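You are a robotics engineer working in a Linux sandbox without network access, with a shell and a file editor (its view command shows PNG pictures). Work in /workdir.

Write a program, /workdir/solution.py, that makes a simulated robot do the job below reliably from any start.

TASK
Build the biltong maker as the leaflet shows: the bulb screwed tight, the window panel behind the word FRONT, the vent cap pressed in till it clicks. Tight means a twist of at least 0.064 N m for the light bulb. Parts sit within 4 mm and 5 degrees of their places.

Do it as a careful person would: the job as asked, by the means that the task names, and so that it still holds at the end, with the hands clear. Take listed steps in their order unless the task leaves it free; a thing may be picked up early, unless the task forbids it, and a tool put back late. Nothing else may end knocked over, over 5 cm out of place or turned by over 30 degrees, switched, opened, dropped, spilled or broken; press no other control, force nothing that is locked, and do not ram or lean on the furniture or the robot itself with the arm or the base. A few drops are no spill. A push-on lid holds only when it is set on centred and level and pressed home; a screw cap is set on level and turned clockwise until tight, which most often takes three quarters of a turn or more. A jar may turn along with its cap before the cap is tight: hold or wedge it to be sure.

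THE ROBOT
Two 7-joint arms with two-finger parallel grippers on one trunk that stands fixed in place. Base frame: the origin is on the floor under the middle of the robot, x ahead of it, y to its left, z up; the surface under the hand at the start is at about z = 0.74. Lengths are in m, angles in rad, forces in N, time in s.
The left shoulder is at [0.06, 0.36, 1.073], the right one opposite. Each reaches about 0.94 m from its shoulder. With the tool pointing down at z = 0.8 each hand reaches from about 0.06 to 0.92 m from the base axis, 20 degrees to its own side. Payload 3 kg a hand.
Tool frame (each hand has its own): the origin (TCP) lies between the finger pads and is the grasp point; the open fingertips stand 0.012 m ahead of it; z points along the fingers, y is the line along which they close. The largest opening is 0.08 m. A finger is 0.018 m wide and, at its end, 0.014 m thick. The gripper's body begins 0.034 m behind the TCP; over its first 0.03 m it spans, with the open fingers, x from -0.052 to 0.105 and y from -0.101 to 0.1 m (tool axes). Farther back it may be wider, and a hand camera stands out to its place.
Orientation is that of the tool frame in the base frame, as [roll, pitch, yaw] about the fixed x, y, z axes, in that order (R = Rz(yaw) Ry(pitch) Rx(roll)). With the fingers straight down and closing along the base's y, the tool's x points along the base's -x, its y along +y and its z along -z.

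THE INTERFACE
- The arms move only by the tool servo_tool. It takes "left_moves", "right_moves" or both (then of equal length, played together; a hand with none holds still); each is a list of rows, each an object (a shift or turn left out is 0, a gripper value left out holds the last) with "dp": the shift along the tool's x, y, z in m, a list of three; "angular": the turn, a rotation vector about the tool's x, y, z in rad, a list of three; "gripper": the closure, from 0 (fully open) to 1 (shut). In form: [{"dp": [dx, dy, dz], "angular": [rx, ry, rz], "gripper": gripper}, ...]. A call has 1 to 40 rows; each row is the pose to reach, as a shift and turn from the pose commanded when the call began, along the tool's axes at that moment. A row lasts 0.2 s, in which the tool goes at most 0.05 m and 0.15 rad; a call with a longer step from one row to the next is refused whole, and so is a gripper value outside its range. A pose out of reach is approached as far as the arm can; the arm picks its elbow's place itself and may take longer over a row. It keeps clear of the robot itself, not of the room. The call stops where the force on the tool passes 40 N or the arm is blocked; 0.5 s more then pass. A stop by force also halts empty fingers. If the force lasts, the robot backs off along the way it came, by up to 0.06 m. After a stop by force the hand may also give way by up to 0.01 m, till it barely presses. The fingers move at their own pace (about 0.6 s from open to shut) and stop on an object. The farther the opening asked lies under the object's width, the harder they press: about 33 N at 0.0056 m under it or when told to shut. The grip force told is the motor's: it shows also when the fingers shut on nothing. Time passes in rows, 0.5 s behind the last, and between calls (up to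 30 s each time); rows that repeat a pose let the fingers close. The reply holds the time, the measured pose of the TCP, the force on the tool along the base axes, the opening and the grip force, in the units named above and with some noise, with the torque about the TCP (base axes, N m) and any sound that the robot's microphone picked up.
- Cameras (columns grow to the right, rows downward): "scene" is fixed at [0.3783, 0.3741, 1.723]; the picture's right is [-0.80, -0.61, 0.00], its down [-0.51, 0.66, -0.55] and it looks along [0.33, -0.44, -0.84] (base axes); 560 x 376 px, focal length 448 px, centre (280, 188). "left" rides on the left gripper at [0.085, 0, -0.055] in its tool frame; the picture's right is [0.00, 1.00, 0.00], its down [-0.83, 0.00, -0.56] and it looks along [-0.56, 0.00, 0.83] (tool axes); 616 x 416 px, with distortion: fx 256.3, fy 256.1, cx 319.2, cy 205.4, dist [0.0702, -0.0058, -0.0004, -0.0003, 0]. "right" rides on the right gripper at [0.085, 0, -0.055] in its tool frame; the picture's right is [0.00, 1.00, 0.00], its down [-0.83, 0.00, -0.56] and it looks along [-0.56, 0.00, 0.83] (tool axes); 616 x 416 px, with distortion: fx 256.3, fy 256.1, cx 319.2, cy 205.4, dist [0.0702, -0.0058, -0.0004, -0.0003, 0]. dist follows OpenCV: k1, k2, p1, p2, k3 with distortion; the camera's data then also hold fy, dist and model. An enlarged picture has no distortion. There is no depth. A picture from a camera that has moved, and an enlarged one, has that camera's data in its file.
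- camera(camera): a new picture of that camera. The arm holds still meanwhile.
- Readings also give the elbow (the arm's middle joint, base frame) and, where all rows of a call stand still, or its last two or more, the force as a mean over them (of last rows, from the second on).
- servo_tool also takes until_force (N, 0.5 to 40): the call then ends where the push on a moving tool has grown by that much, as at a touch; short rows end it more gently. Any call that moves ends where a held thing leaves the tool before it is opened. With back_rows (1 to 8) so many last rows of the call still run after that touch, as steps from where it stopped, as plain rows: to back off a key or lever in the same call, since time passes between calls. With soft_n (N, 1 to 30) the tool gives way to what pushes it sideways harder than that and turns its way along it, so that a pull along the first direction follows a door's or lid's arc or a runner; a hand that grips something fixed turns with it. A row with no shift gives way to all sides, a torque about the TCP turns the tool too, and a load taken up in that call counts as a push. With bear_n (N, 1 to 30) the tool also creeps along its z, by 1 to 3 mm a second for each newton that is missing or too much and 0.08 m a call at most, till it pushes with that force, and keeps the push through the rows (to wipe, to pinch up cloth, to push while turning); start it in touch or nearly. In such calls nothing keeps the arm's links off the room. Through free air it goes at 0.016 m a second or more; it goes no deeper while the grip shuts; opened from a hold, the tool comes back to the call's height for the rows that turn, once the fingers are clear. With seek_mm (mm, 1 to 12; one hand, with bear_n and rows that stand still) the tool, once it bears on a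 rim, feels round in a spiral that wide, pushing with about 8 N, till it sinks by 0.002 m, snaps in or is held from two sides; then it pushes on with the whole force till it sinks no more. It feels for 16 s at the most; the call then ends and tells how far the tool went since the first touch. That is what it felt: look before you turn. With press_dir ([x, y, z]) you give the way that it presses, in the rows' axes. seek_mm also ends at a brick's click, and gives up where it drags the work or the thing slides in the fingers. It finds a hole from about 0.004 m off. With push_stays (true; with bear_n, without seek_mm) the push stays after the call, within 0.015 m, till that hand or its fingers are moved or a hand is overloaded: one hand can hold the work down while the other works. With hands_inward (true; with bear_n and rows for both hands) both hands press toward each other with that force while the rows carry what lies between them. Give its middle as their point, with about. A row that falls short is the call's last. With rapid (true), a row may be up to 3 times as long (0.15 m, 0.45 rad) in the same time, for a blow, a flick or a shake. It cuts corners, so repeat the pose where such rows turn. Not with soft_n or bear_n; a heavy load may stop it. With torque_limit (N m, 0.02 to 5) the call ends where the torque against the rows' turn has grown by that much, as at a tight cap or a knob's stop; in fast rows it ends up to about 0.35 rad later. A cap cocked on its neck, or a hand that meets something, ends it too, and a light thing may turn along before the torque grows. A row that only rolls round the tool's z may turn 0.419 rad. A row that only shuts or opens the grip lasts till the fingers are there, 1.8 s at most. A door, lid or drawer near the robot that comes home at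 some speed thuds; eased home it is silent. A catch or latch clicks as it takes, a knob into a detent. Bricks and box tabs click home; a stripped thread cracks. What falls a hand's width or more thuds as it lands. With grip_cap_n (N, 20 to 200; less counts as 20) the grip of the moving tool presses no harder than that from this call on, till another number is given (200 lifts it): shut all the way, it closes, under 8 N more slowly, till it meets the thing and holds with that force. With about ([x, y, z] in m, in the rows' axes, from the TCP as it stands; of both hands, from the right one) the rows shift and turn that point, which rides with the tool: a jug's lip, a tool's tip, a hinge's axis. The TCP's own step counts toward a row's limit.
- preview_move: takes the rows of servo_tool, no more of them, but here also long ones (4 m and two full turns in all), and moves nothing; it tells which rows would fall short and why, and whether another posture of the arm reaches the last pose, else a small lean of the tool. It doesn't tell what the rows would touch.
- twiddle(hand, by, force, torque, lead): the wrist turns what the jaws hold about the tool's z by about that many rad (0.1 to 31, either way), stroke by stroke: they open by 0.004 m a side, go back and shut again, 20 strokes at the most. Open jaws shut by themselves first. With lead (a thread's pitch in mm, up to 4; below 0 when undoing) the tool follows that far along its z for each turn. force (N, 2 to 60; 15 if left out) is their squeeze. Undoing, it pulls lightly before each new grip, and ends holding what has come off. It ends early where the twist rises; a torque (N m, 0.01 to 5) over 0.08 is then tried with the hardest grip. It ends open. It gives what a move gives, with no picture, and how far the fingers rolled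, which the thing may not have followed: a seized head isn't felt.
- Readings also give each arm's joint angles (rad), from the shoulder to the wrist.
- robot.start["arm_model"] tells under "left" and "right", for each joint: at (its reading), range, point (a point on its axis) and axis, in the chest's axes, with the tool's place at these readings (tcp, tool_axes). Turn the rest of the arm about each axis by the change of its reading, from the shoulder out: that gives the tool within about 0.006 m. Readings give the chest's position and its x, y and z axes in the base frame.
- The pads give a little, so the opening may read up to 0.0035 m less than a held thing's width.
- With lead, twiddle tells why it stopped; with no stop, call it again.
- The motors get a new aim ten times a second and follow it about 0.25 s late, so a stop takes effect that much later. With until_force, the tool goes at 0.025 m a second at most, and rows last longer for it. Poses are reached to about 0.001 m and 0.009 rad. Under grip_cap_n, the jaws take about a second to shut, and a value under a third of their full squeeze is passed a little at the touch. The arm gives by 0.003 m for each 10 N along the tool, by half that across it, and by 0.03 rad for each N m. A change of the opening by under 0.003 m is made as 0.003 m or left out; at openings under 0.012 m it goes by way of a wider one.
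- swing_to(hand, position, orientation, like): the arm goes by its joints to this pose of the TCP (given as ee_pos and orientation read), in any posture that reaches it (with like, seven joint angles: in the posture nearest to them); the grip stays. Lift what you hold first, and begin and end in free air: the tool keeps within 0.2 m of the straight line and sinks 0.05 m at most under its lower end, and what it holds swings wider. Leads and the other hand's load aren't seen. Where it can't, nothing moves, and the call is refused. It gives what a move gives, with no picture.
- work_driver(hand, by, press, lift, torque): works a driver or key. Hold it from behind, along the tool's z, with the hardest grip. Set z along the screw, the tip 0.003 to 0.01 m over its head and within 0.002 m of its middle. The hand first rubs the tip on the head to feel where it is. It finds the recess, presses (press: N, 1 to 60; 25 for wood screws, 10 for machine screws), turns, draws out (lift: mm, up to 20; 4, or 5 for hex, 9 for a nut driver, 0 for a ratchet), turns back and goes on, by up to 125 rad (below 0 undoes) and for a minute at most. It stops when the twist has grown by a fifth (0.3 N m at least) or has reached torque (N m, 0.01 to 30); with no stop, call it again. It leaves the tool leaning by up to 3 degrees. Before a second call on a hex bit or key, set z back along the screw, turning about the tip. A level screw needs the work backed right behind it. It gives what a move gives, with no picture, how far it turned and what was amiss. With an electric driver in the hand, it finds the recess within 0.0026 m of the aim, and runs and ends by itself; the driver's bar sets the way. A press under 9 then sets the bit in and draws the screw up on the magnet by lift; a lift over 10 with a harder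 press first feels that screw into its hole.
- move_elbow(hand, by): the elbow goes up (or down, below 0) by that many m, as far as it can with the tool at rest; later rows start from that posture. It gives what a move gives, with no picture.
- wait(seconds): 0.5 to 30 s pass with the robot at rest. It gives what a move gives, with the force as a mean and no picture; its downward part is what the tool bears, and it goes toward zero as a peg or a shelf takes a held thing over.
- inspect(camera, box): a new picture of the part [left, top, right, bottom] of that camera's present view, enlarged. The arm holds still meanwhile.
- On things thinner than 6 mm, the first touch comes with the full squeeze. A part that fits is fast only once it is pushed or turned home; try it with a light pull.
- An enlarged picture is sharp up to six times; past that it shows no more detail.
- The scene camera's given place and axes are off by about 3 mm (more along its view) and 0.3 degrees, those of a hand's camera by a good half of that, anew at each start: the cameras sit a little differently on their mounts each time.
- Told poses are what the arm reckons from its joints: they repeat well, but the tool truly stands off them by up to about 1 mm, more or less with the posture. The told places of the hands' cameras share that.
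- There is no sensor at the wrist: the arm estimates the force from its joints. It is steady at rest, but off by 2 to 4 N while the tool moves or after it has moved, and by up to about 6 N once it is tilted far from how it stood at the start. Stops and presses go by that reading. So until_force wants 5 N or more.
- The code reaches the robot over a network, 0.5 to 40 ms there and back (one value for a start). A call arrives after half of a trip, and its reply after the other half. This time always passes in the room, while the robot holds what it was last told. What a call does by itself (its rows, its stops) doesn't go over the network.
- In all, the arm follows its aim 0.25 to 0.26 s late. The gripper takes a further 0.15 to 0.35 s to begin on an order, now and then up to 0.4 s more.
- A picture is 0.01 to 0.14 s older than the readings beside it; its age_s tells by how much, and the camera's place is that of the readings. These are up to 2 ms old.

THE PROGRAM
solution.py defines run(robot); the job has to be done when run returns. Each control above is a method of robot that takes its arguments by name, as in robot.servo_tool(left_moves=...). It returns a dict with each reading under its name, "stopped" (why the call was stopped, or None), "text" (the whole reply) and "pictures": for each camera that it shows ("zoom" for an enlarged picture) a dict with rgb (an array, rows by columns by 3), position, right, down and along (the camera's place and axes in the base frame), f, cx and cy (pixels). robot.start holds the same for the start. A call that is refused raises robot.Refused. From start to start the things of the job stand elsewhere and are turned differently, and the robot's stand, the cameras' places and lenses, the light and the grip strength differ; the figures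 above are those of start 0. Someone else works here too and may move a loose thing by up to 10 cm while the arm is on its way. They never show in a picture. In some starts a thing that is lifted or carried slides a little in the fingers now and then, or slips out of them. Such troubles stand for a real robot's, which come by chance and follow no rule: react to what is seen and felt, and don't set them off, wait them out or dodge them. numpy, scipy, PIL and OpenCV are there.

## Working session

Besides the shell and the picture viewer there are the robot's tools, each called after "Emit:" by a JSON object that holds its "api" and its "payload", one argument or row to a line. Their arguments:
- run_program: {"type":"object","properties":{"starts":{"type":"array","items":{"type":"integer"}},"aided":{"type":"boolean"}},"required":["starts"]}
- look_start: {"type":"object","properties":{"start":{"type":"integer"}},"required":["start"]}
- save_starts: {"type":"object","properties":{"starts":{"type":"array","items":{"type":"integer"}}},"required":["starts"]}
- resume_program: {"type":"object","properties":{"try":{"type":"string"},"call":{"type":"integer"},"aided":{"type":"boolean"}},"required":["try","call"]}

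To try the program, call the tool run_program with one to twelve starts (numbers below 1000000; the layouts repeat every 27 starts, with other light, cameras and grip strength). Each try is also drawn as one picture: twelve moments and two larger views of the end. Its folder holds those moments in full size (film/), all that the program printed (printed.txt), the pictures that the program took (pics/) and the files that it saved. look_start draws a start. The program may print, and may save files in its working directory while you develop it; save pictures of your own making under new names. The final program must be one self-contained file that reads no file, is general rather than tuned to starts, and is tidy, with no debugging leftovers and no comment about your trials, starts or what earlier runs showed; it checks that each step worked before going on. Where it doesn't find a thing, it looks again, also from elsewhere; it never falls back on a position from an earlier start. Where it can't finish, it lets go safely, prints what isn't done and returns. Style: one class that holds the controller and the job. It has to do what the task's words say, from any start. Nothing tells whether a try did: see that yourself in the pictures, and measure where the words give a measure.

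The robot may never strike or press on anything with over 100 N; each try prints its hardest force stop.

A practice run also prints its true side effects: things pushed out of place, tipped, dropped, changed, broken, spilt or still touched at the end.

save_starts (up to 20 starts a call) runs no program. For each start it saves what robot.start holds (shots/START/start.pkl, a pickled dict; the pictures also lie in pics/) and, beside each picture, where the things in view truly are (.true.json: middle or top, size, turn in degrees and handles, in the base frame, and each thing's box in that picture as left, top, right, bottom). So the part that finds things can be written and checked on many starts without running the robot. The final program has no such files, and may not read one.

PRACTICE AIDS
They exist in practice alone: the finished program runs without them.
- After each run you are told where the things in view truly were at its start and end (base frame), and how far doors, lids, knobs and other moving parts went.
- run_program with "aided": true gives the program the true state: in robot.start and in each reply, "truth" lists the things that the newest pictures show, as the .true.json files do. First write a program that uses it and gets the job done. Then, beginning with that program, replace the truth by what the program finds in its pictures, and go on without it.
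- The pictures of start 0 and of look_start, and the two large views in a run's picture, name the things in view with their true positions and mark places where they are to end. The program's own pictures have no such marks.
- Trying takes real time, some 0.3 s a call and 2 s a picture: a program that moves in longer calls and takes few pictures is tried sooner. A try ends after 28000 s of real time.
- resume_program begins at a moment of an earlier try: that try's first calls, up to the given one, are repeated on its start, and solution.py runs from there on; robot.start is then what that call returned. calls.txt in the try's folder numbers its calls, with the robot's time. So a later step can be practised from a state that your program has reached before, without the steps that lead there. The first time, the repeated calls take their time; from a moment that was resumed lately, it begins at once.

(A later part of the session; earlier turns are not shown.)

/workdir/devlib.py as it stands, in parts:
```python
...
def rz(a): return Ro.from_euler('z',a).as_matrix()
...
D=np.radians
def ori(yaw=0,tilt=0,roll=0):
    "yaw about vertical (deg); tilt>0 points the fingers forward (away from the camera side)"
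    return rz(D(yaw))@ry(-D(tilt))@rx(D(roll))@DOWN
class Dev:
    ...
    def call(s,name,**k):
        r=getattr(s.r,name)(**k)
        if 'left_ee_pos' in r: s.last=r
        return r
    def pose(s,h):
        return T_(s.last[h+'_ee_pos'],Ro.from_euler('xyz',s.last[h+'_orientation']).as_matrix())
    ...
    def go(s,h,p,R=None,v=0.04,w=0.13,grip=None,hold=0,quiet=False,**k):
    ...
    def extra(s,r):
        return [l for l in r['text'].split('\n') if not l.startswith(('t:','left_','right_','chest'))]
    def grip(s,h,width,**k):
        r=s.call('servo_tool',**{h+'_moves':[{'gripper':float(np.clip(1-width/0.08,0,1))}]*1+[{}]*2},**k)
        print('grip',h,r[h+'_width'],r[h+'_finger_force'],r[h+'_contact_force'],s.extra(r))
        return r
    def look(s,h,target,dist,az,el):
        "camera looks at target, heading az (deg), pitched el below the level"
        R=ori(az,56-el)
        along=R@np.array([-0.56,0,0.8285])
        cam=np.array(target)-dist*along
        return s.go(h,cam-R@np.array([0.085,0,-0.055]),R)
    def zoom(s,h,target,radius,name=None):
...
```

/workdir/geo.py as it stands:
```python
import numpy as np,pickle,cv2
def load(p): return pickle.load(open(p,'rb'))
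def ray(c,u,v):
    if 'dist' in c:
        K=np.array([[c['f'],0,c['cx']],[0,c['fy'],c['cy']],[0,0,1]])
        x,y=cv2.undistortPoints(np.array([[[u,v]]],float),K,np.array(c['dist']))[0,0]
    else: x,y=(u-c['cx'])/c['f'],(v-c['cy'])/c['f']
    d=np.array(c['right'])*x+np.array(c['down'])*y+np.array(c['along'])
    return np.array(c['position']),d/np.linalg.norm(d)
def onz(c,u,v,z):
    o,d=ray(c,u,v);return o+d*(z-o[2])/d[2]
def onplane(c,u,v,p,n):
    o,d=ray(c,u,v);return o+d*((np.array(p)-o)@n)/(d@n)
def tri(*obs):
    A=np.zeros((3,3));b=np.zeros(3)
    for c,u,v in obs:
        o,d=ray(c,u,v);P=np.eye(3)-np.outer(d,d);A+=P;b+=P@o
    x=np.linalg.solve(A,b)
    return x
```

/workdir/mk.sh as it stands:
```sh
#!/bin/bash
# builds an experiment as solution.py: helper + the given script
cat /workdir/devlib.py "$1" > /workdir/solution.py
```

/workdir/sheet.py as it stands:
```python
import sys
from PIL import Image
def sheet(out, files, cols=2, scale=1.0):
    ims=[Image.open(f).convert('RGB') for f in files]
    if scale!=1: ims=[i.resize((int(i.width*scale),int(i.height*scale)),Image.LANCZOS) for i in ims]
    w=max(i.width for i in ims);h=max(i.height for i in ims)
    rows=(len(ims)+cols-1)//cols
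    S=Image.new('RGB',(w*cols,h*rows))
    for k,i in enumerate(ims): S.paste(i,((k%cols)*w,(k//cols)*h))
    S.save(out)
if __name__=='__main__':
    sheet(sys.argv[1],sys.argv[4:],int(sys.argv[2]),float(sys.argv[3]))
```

Emit:
{"api": "run_program", "payload": {
  "starts": [0]
}}

```text
start 0: the program ran to its end; ended at 52 s after 41 calls; force stops 0; side effects: none; picture: runs/006_start0/film.png
truly, at the start (base frame, m): back panel middle [0.799, 0.269, 0.866], turned -7.0 degrees; window panel middle [0.787, 0.166, 0.866], turned -7.0 degrees; gauze panel middle [0.794, 0.223, 0.865], turned -7.0 degrees; gauze panel middle [0.782, 0.12, 0.865], turned -7.0 degrees; drip pan middle [0.536, -0.468, 0.749], turned -83.0 degrees; hanging rod middle [0.489, -0.103, 0.76], turned -97.0 degrees; hanging rod middle [0.523, -0.107, 0.76], turned -97.0 degrees; hanging rod middle [0.558, -0.112, 0.76], turned -97.0 degrees; vented lid middle [0.708, -0.428, 0.758], turned -87.0 degrees; light bulb middle [0.594, 0.094, 0.78], turned -79.0 degrees; vent cap middle [0.551, -0.305, 0.752], turned -87.0 degrees; grooved base middle [0.695, -0.12, 0.804], turned -90.0 degrees; rod rest middle [0.523, -0.107, 0.75], turned -97.0 degrees
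truly, at the end (base frame, m): back panel middle [0.799, 0.269, 0.866], turned -7.0 degrees; window panel middle [0.787, 0.166, 0.866], turned -7.0 degrees; gauze panel middle [0.794, 0.223, 0.865], turned -7.0 degrees; gauze panel middle [0.782, 0.12, 0.865], turned -7.0 degrees; drip pan middle [0.536, -0.468, 0.749], turned -83.0 degrees; hanging rod middle [0.489, -0.103, 0.76], turned -97.0 degrees; hanging rod middle [0.523, -0.107, 0.76], turned -97.0 degrees; hanging rod middle [0.558, -0.112, 0.76], turned -97.0 degrees; vented lid middle [0.708, -0.427, 0.758], turned -87.0 degrees; light bulb middle [0.594, 0.094, 0.78], turned -79.0 degrees; vent cap middle [0.551, -0.305, 0.752], turned -87.0 degrees; rod rest middle [0.523, -0.107, 0.75], turned -97.0 degrees; grooved base middle [0.695, -0.12, 0.804], turned -90.0 degrees; bulb stand middle [0.594, 0.094, 0.752], turned -79.0 degrees; leaflet middle [0.981, -0.335, 0.873], turned -96.0 degrees
["right joints allow a turn about the tool's z of: [2.443, -3.142]"]
   wait [-0.4, 0.4, -1.5] [-0.17, -0.21, -0.25] []
    right [0.04, -0.145, -0.106, 2.152, 0.873, 1.379, -0.405] [0.0961, -0.3669, 1.398]
[[-0.99849222 -0.03039659 -0.04570928  0.5504    ]
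 [-0.05456456  0.64060523  0.76592927 -0.2502    ]
 [ 0.00599996  0.76726852 -0.64129792  1.1501    ]
 [ 0.          0.          0.          1.        ]]
go left [0.5048 0.0082 1.2126] err [-0.1  0.6  0.5] [-0.1 -0.3  0.3] F [1.3, 1.0, 1.9] M [-0.1, 0.15, -0.04] w 0.08 None ["left joints allow a turn about the tool's z of: [3.491, -3.491]"]
    left [1.025, -0.293, -0.426, 2.231, 0.838, 0.682, -1.36] [0.079, 0.3939, 1.397]
go left [ 0.447  -0.071   1.1895] err [-0.4 -0.2 -0.2] [ 0.1  0.1 -0.3] F [1.3, 0.4, 2.3] M [-0.06, 0.24, 0.07] w 0.08 None ["left joints allow a turn about the tool's z of: [4.363, -3.316]"]
    left [1.077, -0.251, -0.134, 2.372, 0.948, 0.08, -1.025] [0.0701, 0.3641, 1.399]
go left [0.55 0.1  1.13] err [0.5 0.8 0.8] [-0.2 -0.3 -0.1] F [0.5, -1.2, -0.6] M [0.01, 0.01, -0.07] w 0.08 None ["left joints allow a turn about the tool's z of: [4.014, -1.571]"]
    left [0.288, -0.017, 0.199, 1.934, -0.003, 1.222, 0.489] [0.128, 0.3229, 1.3902]
go right [ 0.6  -0.3   1.15] err [ 0.1 -0.1  0.9] [ 0.1 -0.4 -0.2] F [-2.5, -0.1, -3.5] M [-0.03, -0.4, -0.07] w 0.0539 None ["right joints allow a turn about the tool's z of: [1.92, -3.665]"]
go right [ 0.708 -0.428  0.826] err [-2.1 -0.8 -0.9] [-0.1  0.3  0.1] F [-1.8, 0.6, 0.3] M [-0.03, -0.21, -0.03] w 0.0539 None ["right joints allow a turn about the tool's z of: [2.793, -4.014]"]
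go right [ 0.708 -0.428  0.772] err [-0.5  0.5 -0.2] [0.  0.1 0. ] F [-0.5, -0.5, -0.8] M [0.02, -0.08, -0.16] w 0.0539 None ["right joints allow a turn about the tool's z of: [2.793, -4.014]"]
grip right 0.0797 0.1 [-1.0, -0.6, 0.6] ["right joints allow a turn about the tool's z of: [2.793, -4.014]"]
go right [ 0.708 -0.428  0.926] err [-0.7  0.1  0.3] [ 0. -0.  0.] F [-1.1, 0.3, 0.4] M [-0.05, -0.22, -0.04] w 0.0797 None ["right joints allow a turn about the tool's z of: [2.793, -4.014]"]
go right [ 0.5012 -0.3231  0.8263] err [ 0.6  0.2 -0.7] [0.3 0.1 0.2] F [-0.9, 0.1, -0.5] M [-0.05, -0.31, -0.12] w 0.0797 None ["right joints allow a turn about the tool's z of: [3.142, -3.84]"]
go right [ 0.551 -0.305  0.908] err [0.3 0.2 0.1] [-0.2 -0.1 -0.2] F [-2.5, -0.4, 1.5] M [0.2, -0.26, 0.11] w 0.0797 None ["right joints allow a turn about the tool's z of: [1.92, -3.665]"]
```

```bash
cd /workdir; sed -i 's/if not l.startswith(("t:"/XX/; s/if not l.startswith((\x27t:\x27,\x27left_\x27,\x27right_\x27,\x27chest\x27))/if not l.startswith((\x27t:\x27,\x27left_\x27,\x27right_\x27,\x27chest\x27,\x27left joints\x27,\x27right joints\x27,\x27stopped in\x27))/' devlib.py; grep -n "left joints" devlib.py | cut -c1-80; head -36 runs/006_start0/printed.txt | sed 's/"[a-z]* joints allow[^"]*"//' | cut -c1-260;  cd runs/006_start0; python3 /workdir/sheet.py /workdir/w/a.png 2 1.3 lid_under.png lid_under2.png collar1.png collar2.png cap1.png
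```

```text
40:        return [l for l in r['text'].split('\n') if not l.startswith(('t:','l
    left [0.724, -0.44, 0.117, 2.368, 0.054, 1.213, 0.808] [0.008, 0.393, 1.3939]
go left [0.345 0.09  1.13 ] err [-0.1 -0.5  0.4] [-0.1  0.1  0.2] F [0.2, 0.4, 0.3] M [-0.18, 0.02, -0.02] w 0.08 None []
    left [0.689, -0.517, 0.061, 2.429, 0.033, 1.232, 0.728] [-0.008, 0.41, 1.388]
go left [0.3583 0.13   1.13  ] err [-0.4  0.1 -1.1] [ 0.3 -0.2 -0.2] F [-0.1, -0.7, 0.7] M [-0.01, -0.07, -0.16] w 0.08 None []
    left [0.649, -0.576, 0.005, 2.48, 0.007, 1.232, 0.654] [-0.022, 0.422, 1.383]
go left [0.3717 0.17   1.13  ] err [0.1 0.3 0.3] [ 0.   0.2 -0.2] F [-0.7, 0.0, -1.1] M [-0.13, -0.12, -0.1] w 0.08 None []
    left [0.607, -0.609, -0.052, 2.498, -0.03, 1.255, 0.578] [-0.0312, 0.4279, 1.3789]
go left [0.5  0.17 1.13] err [ 0.7 -0.5  0.5] [-0.5  0.1  0.4] F [-0.5, -0.7, 1.1] M [0.05, 0.0, -0.21] w 0.08 None []
    left [0.557, -0.239, -0.134, 2.178, -0.042, 1.208, 0.435] [0.07, 0.3669, 1.3991]
    left [0.557, -0.243, -0.134, 2.182, -0.042, 1.204, 0.436] [0.0687, 0.3679, 1.3988]
['left hand out of reach, approached as far as the arm can: row 1']
go left [0.55 0.17 1.13] err [-0.4 -0.2  0.4] [ 0.3  0.1 -0.2] F [-0.9, -1.5, 0.2] M [-0.03, -0.07, -0.11] w 0.08 None []
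    left [0.538, -0.105, -0.162, 2.035, -0.012, 1.211, 0.384] [0.1081, 0.3469, 1.3962]
go left [0.55 0.1  1.13] err [-0.6  0.3 -0.1] [-0.1 -0.   0.1] F [-0.5, -0.3, 0.4] M [-0.13, 0.02, -0.05] w 0.08 None []
    left [0.583, -0.016, -0.094, 1.936, -0.003, 1.223, 0.489] [0.1292, 0.324, 1.3901]
left hand would fall short: row 1 (row 1: the arm is stretched; short by 0.179 m and 0.0 rad; no clear posture reaches the last pose from here)
go right [ 0.6604 -0.428   0.8795] err [-0.3  0.4 -0. ] [ 0.   0.3 -0.3] F [-0.2, 0.6, -0.5] M [-0.11, -0.21, -0.17] w 0.08 None []
    right [-0.094, 0.379, -0.019, 2.161, 0.063, 0.417, -0.169] [0.2531, -0.3802, 1.3361]
go right [ 0.7381 -0.428   0.8859] err [ 0.7 -0.7  1.6] [ 0.  -0.6  0.1] F [0.6, -2.8, 2.3] M [0.14, -0.11, -0.13] w 0.08 None []
go right [ 0.708 -0.428  0.826] err [-0.6  0.3 -0.1] [-0.3  0.5  0.1] F [-1.3, -1.7, 1.4] M [0.17, -0.28, -0.09] w 0.08 None []
    right [-0.086, 0.644, -0.019, 1.803, 0.024, 0.702, -0.171] [0.315, -0.384, 1.2758]
go right [ 0.708 -0.428  0.772] err [ 0.2  0.  -0.4] [ 0.2 -0.3  0.1] F [-0.3, -0.4, 1.1] M [-0.02, -0.12, -0.01] w 0.08 None []
   wait [-0.3, 0.1, 0.5] [-0.05, -0.06, -0.07] []
grip right 0.0539 32.8 [-1.1, 0.4, 0.4] []
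   wait [-2.2, 0.1, 0.6] [0.31, -0.03, 0.06] []
go right [ 0.708 -0.428  0.826] err [ 0.4 -0.2 -0.8] [ 0.1 -0.  -0. ] F [-0.5, 0.6, -2.9] M [-0.15, -0.08, 0.06] w 0.0539 None []
   wait [-0.3, 0.9, -2.6] [-0.16, -0.05, 0.03] []
go right [ 0.6  -0.3   1.15] err [ 1.  -0.2 -0.5] [-0.   0.2 -0. ] F [-1.2, 1.0, -2.3] M [-0.03, -0.28, 0.03] w 0.0539 None []
   wait [-1.0, 1.5, -1.4] [-0.15, -0.27, -0.04] []
go right [ 0.55 -0.25  1.15] err [ 0.3 -0.1  0.2] [-0.3  0.2  0.2] F [-0.6, 0.1, -1.5] M [-0.15, -0.23, -0.25] w 0.0539 None []
   wait [-0.4, 0.4, -1.5] [-0.17, -0.21, -0.25] []
    right [0.04, -0.145, -0.106, 2.152, 0.873, 1.379, -0.405] [0.0961, -0.3669, 1.398]
[[-0.99849222 -0.03039659 -0.04570928  0.5504    ]
 [-0.05456456  0.64060523  0.76592927 -0.2502    ]
 [ 0.00599996  0.76726852 -0.64129792  1.1501    ]
 [ 0.          0.          0.          1.        ]]
```

View /workdir/w/a.png

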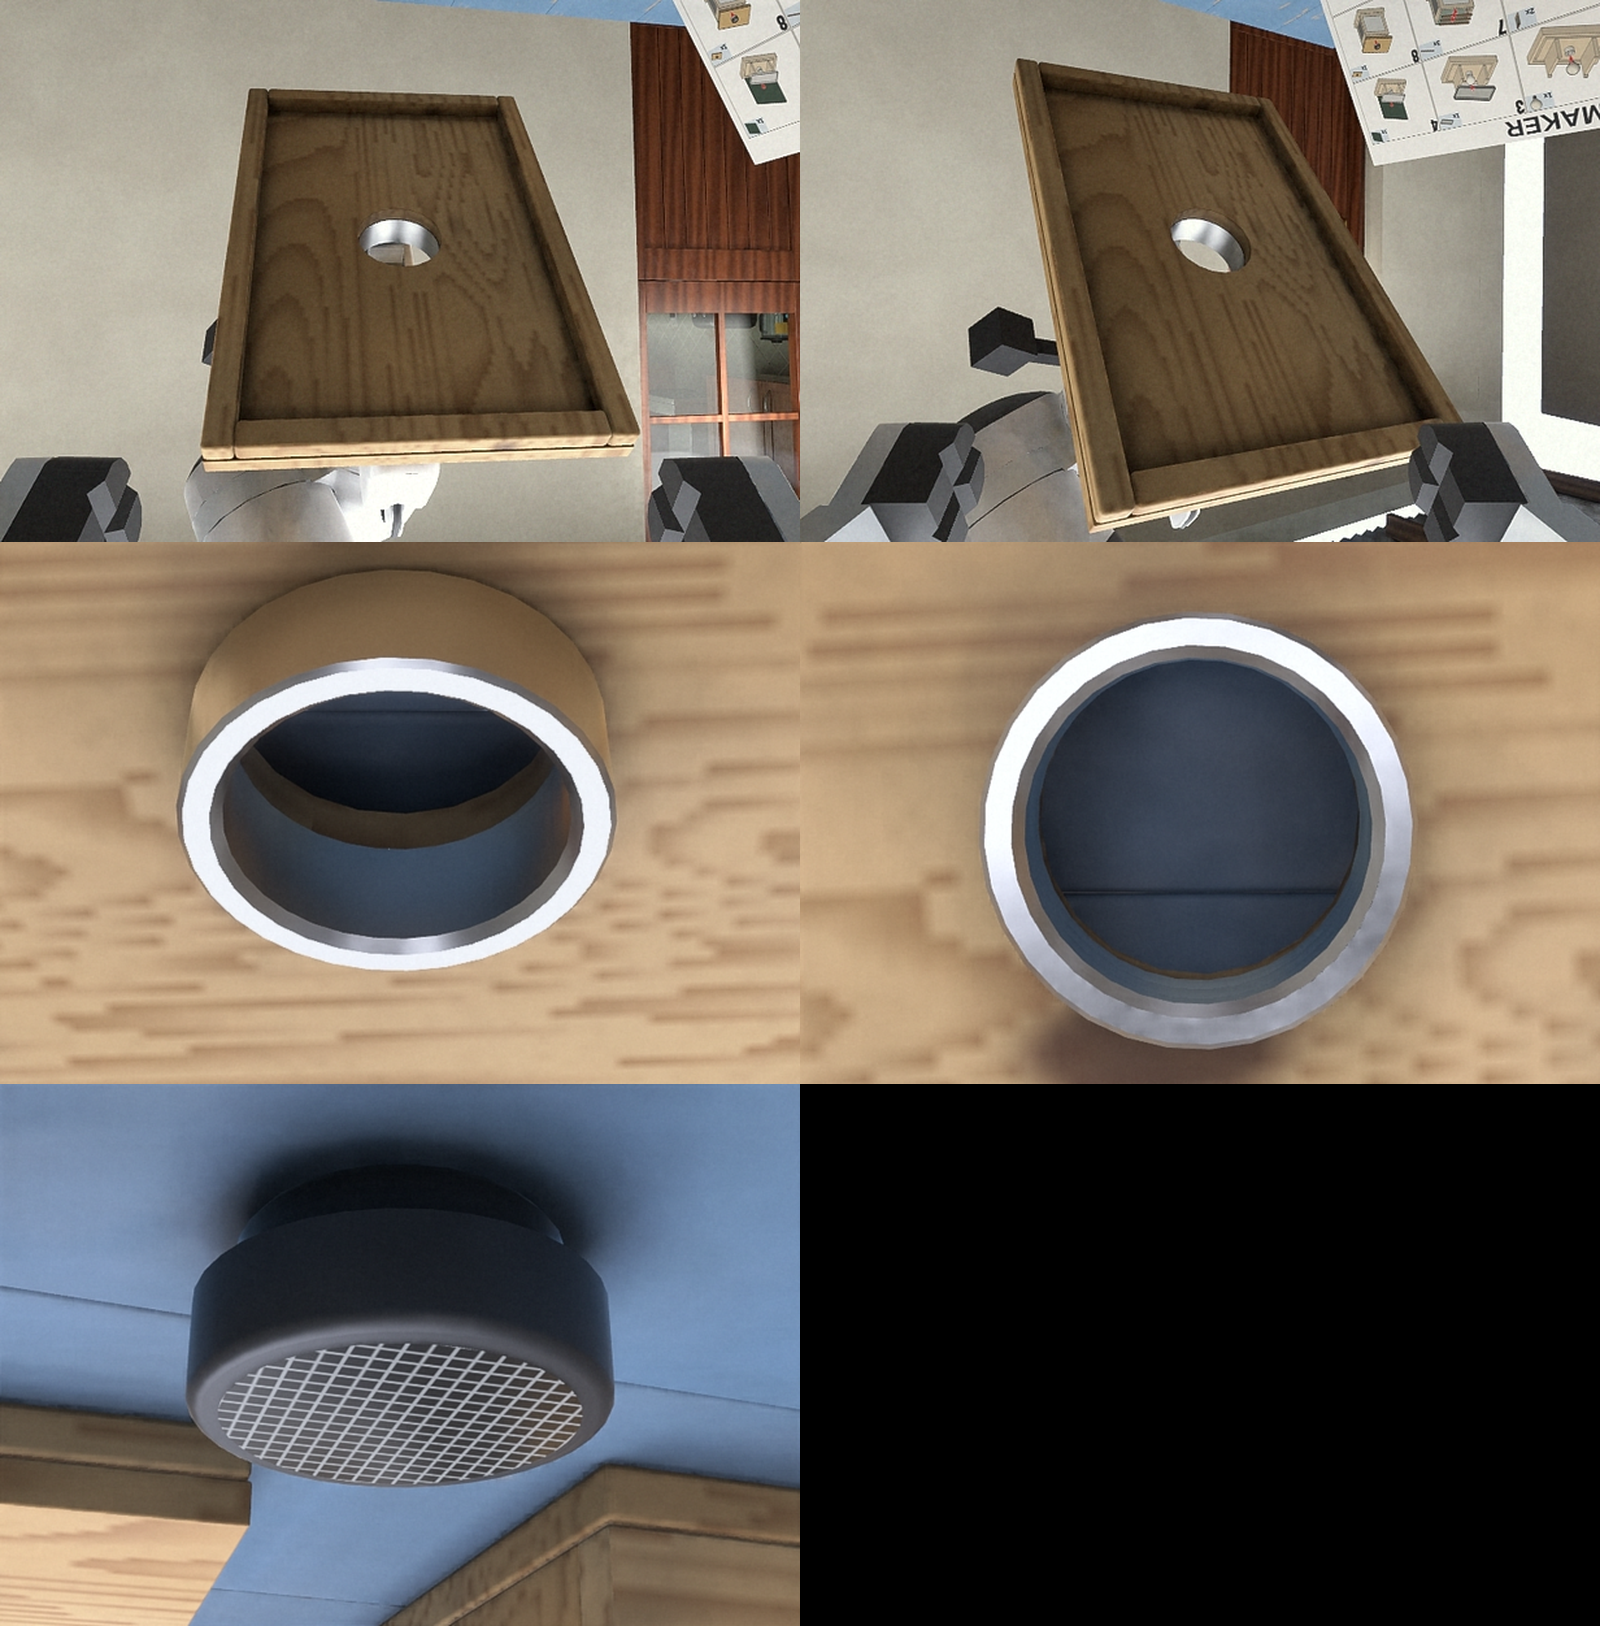

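```bash
cd /workdir; python3 - <<'E'
from geo import *
np.set_printoptions(precision=4,suppress=True)
R='runs/006_start0/';k=1.3
a=load(R+'lid_under.pkl');b=load(R+'lid_under2.pkl');T=load(R+'lidpose.pkl')
def P(p,q):
    x=tri((a,p[0]/k,p[1]/k),(b,(q[0]-800)/k,q[1]/k));return T[:3,:3].T@(x-T[:3,3])
print('outer',P((248,91),(1016,60)),P((514,98),(1272,101)),P((201,445),(1090,519)))
print('inner',P((266,102),(1040,74)),P((496,106),(1260,107)),P((238,418),(1132,477)))
print('inner floor',P((272,115),(1047,88)),P((488,119),(1255,118)))
print('top corner',P((205,470),(1093,535)))
c=load(R+'collar1.pkl');c2=load(R+'collar2.pkl')
x=tri((c,397/k,(808-542)/k),(c2,398/k,(830-542)/k));print(x)
for u in (981,987,1013,1025,1369,1383,1408,1413): print(u,onz(c2,(u-800)/k,(830-542)/k,x[2])-x)
print('collar foot',onplane(c,397/k,(570-542)/k,x-[.027,0,0],np.array([1,0,0])))
cp=load(R+'cap1.pkl');n=np.array([np.cos(.349),np.sin(.349),0]);C=np.array([.551,-.305,0])
for v,r in ((1165,.0215),(1209,.026),(1325,.026)): print(onplane(cp,400/k,(v-1084)/k,C-n*r,n))
for u,v in ((238,1245),(565,1245),(187,1400),(614,1400)): p=onplane(cp,u/k,(v-1084)/k,C,n);print(p,np.linalg.norm((p-C)[:2]))
R='runs/005_start0/'
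g=load(R+'hold_g2.pkl');f=load(R+'hold_g1.pkl')
ya=np.radians(-7);ax=np.array([np.cos(ya),np.sin(ya),0]);n=np.array([-np.sin(ya),np.cos(ya),0])
def Q(p,q):
    x=tri((g,p[0]/k,(p[1]-1084)/k),(f,(q[0]-800)/k,q[1]/k))-[.794,.223,.748];return np.array([x@ax,x@n,x[2]])
print('top corners',Q((147,1227),(1208,228)),Q((184,1204),(1271,226)),Q((226,1290),(1202,295)),Q((260,1267),(1262,295)))
print('tooth',Q((232,1183),(1268,200)),Q((271,1160),(1336,200)),Q((311,1198),(1325,226)),Q((275,1097),(1324,72)),Q((275,1124),(1330,130)))
o=np.array([.794,.223,.748])
for nm,(u,v) in dict(t1a=(271,1160),t1b=(311,1198),t2a=(357,1240),t2b=(425,1302),t3a=(464,1339),t3b=(522,1392),t4a=(555,1421),t4b=(580,1443),n1a=(312,1158),n1b=(358,1205),n2a=(426,1262),n2b=(466,1302)).items():
    x=onplane(g,u/k,(v-1084)/k,o+n*Q((271,1160),(1336,200))[1],n)-o;print(nm,np.array([x@ax,x@n,x[2]]))
h=load(R+'hold_r.pkl');o=np.array([.782,.12,.748])
for u,v in ((1081,1583),(1325,1538),(1120,1499),(1271,1462),(1129,1277),(1255,1232)):
    x=onplane(h,(u-800)/k,(v-1084)/k,o-n*.01,n)-o;print(np.array([x@ax,x@n,x[2]]))
h=load(R+'hold_f2.pkl');o=np.array([.79,.195,.74])
for u,v in ((0,692),(781,692),(68,729),(107,729),(271,729),(311,729),(470,729),(511,729),(671,729),(712,729)):
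    x=onz(h,u/k,(v-542)/k,.776)-o;print(np.array([x@ax,x@n,x[2]]))
E
```

```text
outer [ 0.088  -0.124   0.0343] [-0.0813 -0.1246  0.0348] [0.0883 0.1199 0.0281]
inner [ 0.0765 -0.113   0.0342] [-0.0676 -0.1149  0.0345] [0.0746 0.1119 0.0339]
inner floor [ 0.0728 -0.1069  0.0296] [-0.0613 -0.1054  0.0313]
top corner [0.0867 0.1237 0.0187]
[ 0.7099 -0.4285  0.7727]
981 [-0.     -0.0272  0.    ]
987 [-0.     -0.0265  0.    ]
1013 [-0.     -0.0232  0.    ]
1025 [-0.     -0.0217  0.    ]
1369 [0.     0.0216 0.    ]
1383 [0.     0.0234 0.    ]
1408 [0.     0.0265 0.    ]
1413 [0.     0.0271 0.    ]
collar foot [ 0.6829 -0.4286  0.7592]
[ 0.5309 -0.3126  0.7436]
[ 0.5267 -0.3141  0.7522]
[ 0.5267 -0.3141  0.7663]
[ 0.5583 -0.3252  0.7418] 0.02147951144479694
[ 0.5438 -0.2853  0.7419] 0.02093550115824527
[ 0.5601 -0.33    0.7637] 0.02661208774075414
[ 0.5422 -0.2807  0.7637] 0.0258650380425117
top corners [-0.0625 -0.0084  0.2303] [-0.0626  0.0002  0.2302] [-0.0426 -0.0084  0.23  ] [-0.0434  0.0002  0.2303]
tooth [-0.0535  0.0016  0.2197] [-0.054   0.0111  0.2203] [-0.0421  0.0103  0.2183] [-0.0528  0.0102  0.1991] [-0.0531  0.0108  0.2087]
t1a [-0.0538  0.0111  0.2181]
t1b [-0.0429  0.0111  0.2185]
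t2a [-0.0295  0.0111  0.2186]
t2b [-0.008   0.0111  0.2186]
t3a [0.0053 0.0111 0.2191]
t3b [0.0267 0.0111 0.2192]
t4a [0.04   0.0111 0.2189]
t4b [0.0505 0.0111 0.2187]
n1a [-0.0428  0.0111  0.2079]
n1b [-0.029   0.0111  0.2089]
n2a [-0.0067  0.0111  0.207 ]
n2b [0.0074 0.0111 0.2077]
[ 0.0586 -0.01    0.2393]
[-0.0647 -0.01    0.2407]
[ 0.0391 -0.01    0.2003]
[-0.0427 -0.01    0.2001]
[ 0.0424 -0.01    0.0542]
[-0.0416 -0.01    0.0556]
[-0.1277 -0.1066  0.036 ]
[-0.1273  0.0893  0.036 ]
[-0.1176 -0.0914  0.036 ]
[-0.1176 -0.0814  0.036 ]
[-0.1175 -0.0395  0.036 ]
[-0.1175 -0.0292  0.036 ]
[-0.1174  0.0115  0.036 ]
[-0.1174  0.022   0.036 ]
[-0.1173  0.063   0.036 ]
[-0.1173  0.0735  0.036 ]
```

```bash
cd /workdir; cat > e3.py <<'E'
def run(robot):
    d=Dev(robot)
    def st(h): print('   ',h,d.last[h+'_joint angles'],d.last[h+'_elbow'])
    def w(h):
        r=d.call('wait',seconds=1); print('   wait',r[h+'_contact_force'],r[h+'_wrist_torque'],d.extra(r))
    def tr(name):
        r=robot.camera(camera='scene')
        for t in r['truth']:
            if name in t['name']: print('   T',t['name'],t['centre'],t['yaw'],t['tilt'],t['foot_top_z'])
    d.go('left',[0.55,0.15,1.13],ori(0))
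    U=np.array([0.695,-0.12-0.067,0.85])
    d.go('right',U+[0,0,0.1],ori(0),grip=0.5)
    d.go('right',U,ori(0),v=0.02);d.grip('right',0);w('right')
    for i in range(3):
        d.go('right',U+[-0.004*(i+1),0,0],v=0.002,until_force=15);w('right')
    tr('base')
    d.go('right',U,v=0.002,until_force=15)
    d.grip('right',0.04)
    d.go('right',U+[0,0,0.15])
    d.go('right',[0.55,-0.2,1.1],ori(45,30),grip=0)
    ya=-7;ax=rz(D(ya))[:,0];n=rz(D(ya))[:,1]
    P=np.array([0.799,0.269,0.983])
    for off,depth,tilt in ((-0.05,0.010,20),(-0.095,0.015,45)):
        G=P+off*ax-[0,0,depth];R=ori(ya,tilt)
        d.go('left',G+[0,0,0.07],R,grip=0.5);st('left')
        d.go('left',G,R,v=0.015);w('left');tr('back')
        d.grip('left',0);w('left');tr('back')
        d.go('left',G+[0,0,0.02],v=0.01);w('left');tr('back')
        d.go('left',G+[0,0,0.04],v=0.01);w('left');tr('back')
        robot.camera(camera='left');robot.camera(camera='right')
        d.call('wait',seconds=5);tr('back')
        d.go('left',G,v=0.01,until_force=8);w('left');tr('back')
        d.grip('left',0.04)
        d.go('left',G+[0,0,0.07]);tr('back')
E
./mk.sh e3.py
```

```text
(no output)
```

Emit:
{"api": "run_program", "payload": {
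  "starts": [0],
  "aided": true
}}

```text
start 0: the program ran to its end; ended at 75 s after 62 calls; force stops 0; side effects: none; picture: runs/007_start0/film.png
truly, at the start (base frame, m): back panel middle [0.799, 0.269, 0.866], turned -7.0 degrees; window panel middle [0.787, 0.166, 0.866], turned -7.0 degrees; gauze panel middle [0.794, 0.223, 0.865], turned -7.0 degrees; gauze panel middle [0.782, 0.12, 0.865], turned -7.0 degrees; drip pan middle [0.536, -0.468, 0.749], turned -83.0 degrees; hanging rod middle [0.489, -0.103, 0.76], turned -97.0 degrees; hanging rod middle [0.523, -0.107, 0.76], turned -97.0 degrees; hanging rod middle [0.558, -0.112, 0.76], turned -97.0 degrees; vented lid middle [0.708, -0.428, 0.758], turned -87.0 degrees; light bulb middle [0.594, 0.094, 0.78], turned -79.0 degrees; vent cap middle [0.551, -0.305, 0.752], turned -87.0 degrees; grooved base middle [0.695, -0.12, 0.804], turned -90.0 degrees; rod rest middle [0.523, -0.107, 0.75], turned -97.0 degrees
truly, at the end (base frame, m): back panel middle [0.793, 0.245, 0.865], turned -3.0 degrees; window panel middle [0.788, 0.143, 0.866], turned -3.0 degrees; gauze panel middle [0.792, 0.198, 0.866], turned -3.0 degrees; gauze panel middle [0.786, 0.108, 0.865], turned -3.0 degrees; drip pan middle [0.536, -0.468, 0.749], turned -83.0 degrees; hanging rod middle [0.489, -0.103, 0.76], turned -97.0 degrees; hanging rod middle [0.523, -0.107, 0.76], turned -97.0 degrees; hanging rod middle [0.558, -0.112, 0.76], turned -97.0 degrees; vented lid middle [0.708, -0.428, 0.758], turned -87.0 degrees; light bulb middle [0.594, 0.094, 0.78], turned -79.0 degrees; vent cap middle [0.551, -0.305, 0.752], turned -87.0 degrees; panel holder middle [0.79, 0.174, 0.758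], turned -93.0 degrees; bulb stand middle [0.594, 0.094, 0.752], turned -79.0 degrees; rod rest middle [0.523, -0.107, 0.75], turned -97.0 degrees; grooved base middle [0.695, -0.122, 0.804], turned -90.0 degrees
   wait [0.7, -0.6, -2.5] [-0.09, 0.17, 0.11] []
   T back panel [0.798, 0.27, 0.897] -7.0 1 [0.779, 1.015]
   T back panel [0.798, 0.27, 0.897] -7.0 0 [0.779, 1.015]
go left [0.7494 0.2751 0.973 ] err [-0.2  0.2 36.8] [ 0.1 -0.4 -0.1] F [1.1, -1.6, -1.9] M [-0.01, 0.09, 0.14] w 0.0087 stopped in row 2 (left hand): the force on the tool changed by as much as was asked; the commanded pose now lies on the row's line, as far along as the tool got []
   wait [0.4, -1.6, -0.8] [0.05, 0.08, 0.15] []
   T back panel [0.799, 0.269, 0.894] -7.0 0 [0.776, 1.011]
grip left 0.0397 0.3 [0.9, -2.2, 0.1] []
go left [0.7494 0.2751 1.043 ] err [-0.3  0.3 -0.4] [-0. -0. -0.] F [-0.7, -0.6, -0.5] M [-0.17, -0.11, 0.06] w 0.0397 None []
   T back panel [0.795, 0.244, 0.88] -7.0 11 [0.764, 0.996]
go left [0.7047 0.2806 1.038 ] err [ 0.5 -0.2  0.5] [-0.2  0.1 -0.3] F [1.8, 2.0, 0.4] M [-0.45, 0.21, 0.06] w 0.0397 None []
    left [0.222, 0.176, -0.056, 2.281, 0.262, -0.103, -0.218] [0.1941, 0.3348, 1.3699]
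go left [0.7047 0.2806 0.968 ] err [-0.2  0.4 -0.7] [0.  0.1 0.2] F [1.6, 1.0, 2.5] M [-0.38, 0.39, 0.21] w 0.0397 None []
   wait [1.6, 1.1, 2.2] [-0.41, 0.32, 0.2] []
   T back panel [0.795, 0.243, 0.88] -7.0 12 [0.764, 0.996]
grip left 0.0 25.9 [1.6, 2.4, 2.2] []
   wait [1.8, 2.8, 2.0] [-0.38, 0.39, 0.15] []
   T back panel [0.797, 0.254, 0.875] -7.0 6 [0.758, 0.992]
go left [0.7047 0.2806 0.988 ] err [-0.1 -1.   0.4] [-0.  -0.1  0.1] F [2.4, 0.8, 0.8] M [-0.39, 0.23, 0.25] w 0.0 None []
   wait [1.6, 0.4, 1.1] [-0.37, 0.24, 0.24] []
   T back panel [0.797, 0.259, 0.865] -7.0 4 [0.748, 0.983]
go left [0.7047 0.2806 1.008 ] err [ 0.5 -0.2  0. ] [-0. -0.  0.] F [1.0, 1.2, 1.1] M [-0.49, 0.18, 0.13] w 0.0 None []
   wait [0.9, 1.1, 1.1] [-0.47, 0.2, 0.14] []
   T back panel [0.797, 0.259, 0.865] -7.0 4 [0.748, 0.983]
   T back panel [0.797, 0.259, 0.865] -7.0 4 [0.748, 0.983]
go left [0.7047 0.2806 0.968 ] err [-0.7  0.7 13.2] [ 0.2 -0.   0. ] F [2.1, 2.5, 3.3] M [-0.58, 0.25, 0.02] w 0.0 stopped in row 4 (left hand): the force on the tool changed by as much as was asked; the commanded pose now lies on the row's line, as far along as the tool got []
   wait [1.2, 4.2, 2.5] [-0.56, 0.26, -0.01] []
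   T back panel [0.797, 0.259, 0.865] -7.0 4 [0.748, 0.983]
grip left 0.0394 0.1 [0.5, 4.2, 4.2] []
go left [0.7047 0.2806 1.038 ] err [-0.2 -0.9 -0.9] [-0.1  0.1  0.2] F [1.5, 0.4, 1.0] M [-0.43, 0.3, 0.07] w 0.04 None []
   T back panel [0.793, 0.245, 0.865] -3.0 4 [0.748, 0.983]
```

```bash
cd /workdir; cat runs/007_start0/printed.txt | cut -c1-230
```

```text
go left [0.55 0.15 1.13] err [-0.8 -0.7 -0.1] [-0.1  0.1  0.2] F [-0.7, -0.3, -0.5] M [-0.13, -0.12, -0.09] w 0.08 None []
go right [ 0.695 -0.187  0.95 ] err [-0.3 -1.5  1. ] [-0. -0.  0.] F [-1.9, -0.7, 0.1] M [-0.03, -0.32, 0.0] w 0.04 None []
go right [ 0.695 -0.187  0.85 ] err [-0.3  1.5 -1.4] [-0. -0.  0.] F [-0.6, -0.9, 0.5] M [-0.01, -0.19, -0.05] w 0.04 None []
grip right 0.0121 33.1 [-0.7, -1.8, 0.6] []
   wait [-0.9, -2.1, 0.2] [0.03, -0.26, -0.03] []
go right [ 0.691 -0.187  0.85 ] err [ 0.  -0.2 -1.4] [ 0.1 -0.   0.5] F [1.5, -0.8, -2.2] M [0.1, -0.3, -0.42] w 0.0121 None []
   wait [1.3, -1.5, -2.2] [0.21, 0.06, -0.12] []
go right [ 0.687 -0.187  0.85 ] err [ 0.1 -0.3 -0.5] [ 0.2 -0.1  0.1] F [1.4, -0.1, -3.4] M [-0.05, -0.03, -0.31] w 0.0121 None []
   wait [1.1, -0.5, -2.9] [-0.24, 0.0, -0.25] []
go right [ 0.683 -0.187  0.85 ] err [0.4 0.5 0. ] [0.  0.  0.1] F [1.0, -1.0, -3.9] M [-0.19, -0.14, -0.3] w 0.0121 None []
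   wait [-1.4, -2.0, -2.5] [-0.09, -0.3, -0.05] []
   T grooved base [0.684, -0.121, 0.805] -90.0 0 [0.74, 0.869]
go right [ 0.695 -0.187  0.85 ] err [-1.1 -0.1  0. ] [ 0.1  0.1 -0.2] F [-1.7, -0.2, -4.3] M [-0.03, -0.16, 0.18] w 0.0121 None []
grip right 0.04 0.0 [-1.2, -0.6, 0.8] []
go right [ 0.695 -0.187  1.   ] err [-0.2 -0.3  0.4] [-0.  -0.1  0. ] F [-0.6, -0.7, -0.3] M [0.05, -0.19, -0.04] w 0.04 None []
go right [ 0.55 -0.2   1.1 ] err [-0.4 -0.5 -0.7] [ 0.2 -0.1  0.2] F [-0.9, 0.6, 0.7] M [-0.15, -0.01, -0.16] w 0.08 None []
go left [0.7494 0.2751 1.043 ] err [0.  0.5 0.5] [ 0.2  0.1 -0.1] F [1.4, -1.0, 0.4] M [-0.14, 0.06, 0.07] w 0.04 None []
    left [0.312, 0.314, -0.208, 1.841, 0.106, 0.648, -0.066] [0.2309, 0.322, 1.349]
go left [0.7494 0.2751 0.973 ] err [ 0.  0. 10.] [ 0.7 -0.6 -0.2] F [-2.3, 1.8, 15.1] M [-0.72, 0.14, -0.07] w 0.0397 None []
   wait [-4.2, 1.8, 15.9] [-0.77, 0.2, -0.08] []
   T back panel [0.799, 0.269, 0.866] -7.0 2 [0.748, 0.983]
grip left 0.0087 33.2 [-3.8, -1.5, 14.5] []
   wait [-3.7, -1.7, 14.3] [-0.24, 0.19, 0.12] []
   T back panel [0.799, 0.267, 0.866] -7.0 1 [0.748, 0.983]
go left [0.7494 0.2751 0.993 ] err [ -0.9   0.2 -10. ] [-0.1  0.4 -0.2] F [0.6, -2.7, -2.7] M [-0.21, 0.04, 0.19] w 0.0087 None []
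   wait [0.4, -2.5, -2.8] [-0.16, 0.13, 0.15] []
   T back panel [0.798, 0.268, 0.868] -7.0 1 [0.75, 0.985]
go left [0.7494 0.2751 1.013 ] err [-0.1  0.6  0.9] [-0.3  0.2  0.1] F [1.0, -0.5, -2.5] M [-0.1, 0.19, 0.12] w 0.0087 None []
   wait [0.7, -0.6, -2.5] [-0.09, 0.17, 0.11] []
   T back panel [0.798, 0.27, 0.897] -7.0 1 [0.779, 1.015]
   T back panel [0.798, 0.27, 0.897] -7.0 0 [0.779, 1.015]
go left [0.7494 0.2751 0.973 ] err [-0.2  0.2 36.8] [ 0.1 -0.4 -0.1] F [1.1, -1.6, -1.9] M [-0.01, 0.09, 0.14] w 0.0087 stopped in row 2 (left hand): the force on the tool changed by as much as was asked; the commanded pose now li
   wait [0.4, -1.6, -0.8] [0.05, 0.08, 0.15] []
   T back panel [0.799, 0.269, 0.894] -7.0 0 [0.776, 1.011]
grip left 0.0397 0.3 [0.9, -2.2, 0.1] []
go left [0.7494 0.2751 1.043 ] err [-0.3  0.3 -0.4] [-0. -0. -0.] F [-0.7, -0.6, -0.5] M [-0.17, -0.11, 0.06] w 0.0397 None []
   T back panel [0.795, 0.244, 0.88] -7.0 11 [0.764, 0.996]
go left [0.7047 0.2806 1.038 ] err [ 0.5 -0.2  0.5] [-0.2  0.1 -0.3] F [1.8, 2.0, 0.4] M [-0.45, 0.21, 0.06] w 0.0397 None []
    left [0.222, 0.176, -0.056, 2.281, 0.262, -0.103, -0.218] [0.1941, 0.3348, 1.3699]
go left [0.7047 0.2806 0.968 ] err [-0.2  0.4 -0.7] [0.  0.1 0.2] F [1.6, 1.0, 2.5] M [-0.38, 0.39, 0.21] w 0.0397 None []
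   wait [1.6, 1.1, 2.2] [-0.41, 0.32, 0.2] []
   T back panel [0.795, 0.243, 0.88] -7.0 12 [0.764, 0.996]
grip left 0.0 25.9 [1.6, 2.4, 2.2] []
   wait [1.8, 2.8, 2.0] [-0.38, 0.39, 0.15] []
   T back panel [0.797, 0.254, 0.875] -7.0 6 [0.758, 0.992]
go left [0.7047 0.2806 0.988 ] err [-0.1 -1.   0.4] [-0.  -0.1  0.1] F [2.4, 0.8, 0.8] M [-0.39, 0.23, 0.25] w 0.0 None []
   wait [1.6, 0.4, 1.1] [-0.37, 0.24, 0.24] []
   T back panel [0.797, 0.259, 0.865] -7.0 4 [0.748, 0.983]
go left [0.7047 0.2806 1.008 ] err [ 0.5 -0.2  0. ] [-0. -0.  0.] F [1.0, 1.2, 1.1] M [-0.49, 0.18, 0.13] w 0.0 None []
   wait [0.9, 1.1, 1.1] [-0.47, 0.2, 0.14] []
   T back panel [0.797, 0.259, 0.865] -7.0 4 [0.748, 0.983]
   T back panel [0.797, 0.259, 0.865] -7.0 4 [0.748, 0.983]
go left [0.7047 0.2806 0.968 ] err [-0.7  0.7 13.2] [ 0.2 -0.   0. ] F [2.1, 2.5, 3.3] M [-0.58, 0.25, 0.02] w 0.0 stopped in row 4 (left hand): the force on the tool changed by as much as was asked; the commanded pose now lies on
   wait [1.2, 4.2, 2.5] [-0.56, 0.26, -0.01] []
   T back panel [0.797, 0.259, 0.865] -7.0 4 [0.748, 0.983]
grip left 0.0394 0.1 [0.5, 4.2, 4.2] []
go left [0.7047 0.2806 1.038 ] err [-0.2 -0.9 -0.9] [-0.1  0.1  0.2] F [1.5, 0.4, 1.0] M [-0.43, 0.3, 0.07] w 0.04 None []
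   T back panel [0.793, 0.245, 0.865] -3.0 4 [0.748, 0.983]
```

```bash
cd /workdir; cat > e4.py <<'E'
def run(robot):
    d=Dev(robot)
    def tr(name):
        r=robot.camera(camera='left')
        for t in r['truth']:
            if name in t['name']: print('   T',t['name'],t['centre'],t['yaw'],t['tilt'],t['foot_top_z'])
    d.go('left',[0.55,0.2,1.13],ori(0),quiet=True)
    d.go('right',[0.55,-0.2,1.12],ori(0),quiet=True)
    d.grip('right',0.02)
    pickle.dump(d.pose('right'),open('hp1.pkl','wb'))
    d.look('left',[0.55,-0.2,1.18],0.45,-90,0)
    d.zoom('left',[0.55,-0.2,1.19],0.2,'hand_side')
    d.go('right',[0.55,-0.2,1.12],ori(90),quiet=True)
    pickle.dump(d.pose('right'),open('hp2.pkl','wb'))
    d.zoom('left',[0.55,-0.2,1.19],0.2,'hand_back')
    d.go('right',[0.55,-0.2,1.15],ori(0,0,70),quiet=True)
    pickle.dump(d.pose('right'),open('hp3.pkl','wb'))
    d.zoom('left',[0.55,-0.23,1.16],0.17,'hand_under')
    d.go('right',[0.55,-0.2,1.12],ori(0),quiet=True)
    d.zoom('right',[0.55,-0.2,1.12],0.04,'fingers')
    d.go('left',[0.55,0.2,1.13],ori(0),quiet=True)
    # fine moves
    d.go('right',[0.75,-0.2,1.02],ori(90,45),quiet=True)
    A=d.pose('right')
    for k in range(14):
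        dp=[0,0.0003 if k<7 else -0.0003,0]
        d.call('servo_tool',right_moves=[{'dp':dp}]);e=np.linalg.inv(A)@d.pose('right')
        print('fine',k,np.round(e[:3,3]*1e3,1),np.round(np.degrees(Ro.from_matrix(e[:3,:3]).as_rotvec()),2))
    for k in range(3):
        d.call('wait',seconds=1);e=np.linalg.inv(A)@d.pose('right')
        print('wait',k,np.round(e[:3,3]*1e3,1),np.round(np.degrees(Ro.from_matrix(e[:3,:3]).as_rotvec()),2))
    for k in range(6):
        d.call('servo_tool',right_moves=[{'dp':[0.002,0,0.002]}]);e=np.linalg.inv(A)@d.pose('right')
        print('down',k,np.round(e[:3,3]*1e3,1),np.round(np.degrees(Ro.from_matrix(e[:3,:3]).as_rotvec()),2))
    d.go('right',[0.55,-0.3,1.12],ori(0),quiet=True)
    ya=-7;ax=rz(D(ya))[:,0];n=rz(D(ya))[:,1]
    P=np.array([0.799,0.269,0.983])
    G=P-0.095*ax-[0,0,0.016];R=ori(ya,45)
    d.go('left',G+[0,0,0.07],R,grip=0.5,quiet=True)
    d.go('left',G,R,v=0.015);d.zoom('left',G,0.05,'grip0')
    d.grip('left',0);tr('back')
    d.go('left',G+[0,0,0.02],v=0.005);tr('back');d.zoom('left',G,0.05,'grip1')
    d.call('wait',seconds=20);tr('back')
    d.grip('left',0,grip_cap_n=20);d.call('wait',seconds=3);tr('back')
    d.call('wait',seconds=20);tr('back')
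    d.go('left',G,v=0.005)
    d.grip('left',0.04)
    d.go('left',G+[0,0,0.07],quiet=True);tr('back')
E
./mk.sh e4.py
```

```text
(no output)
```

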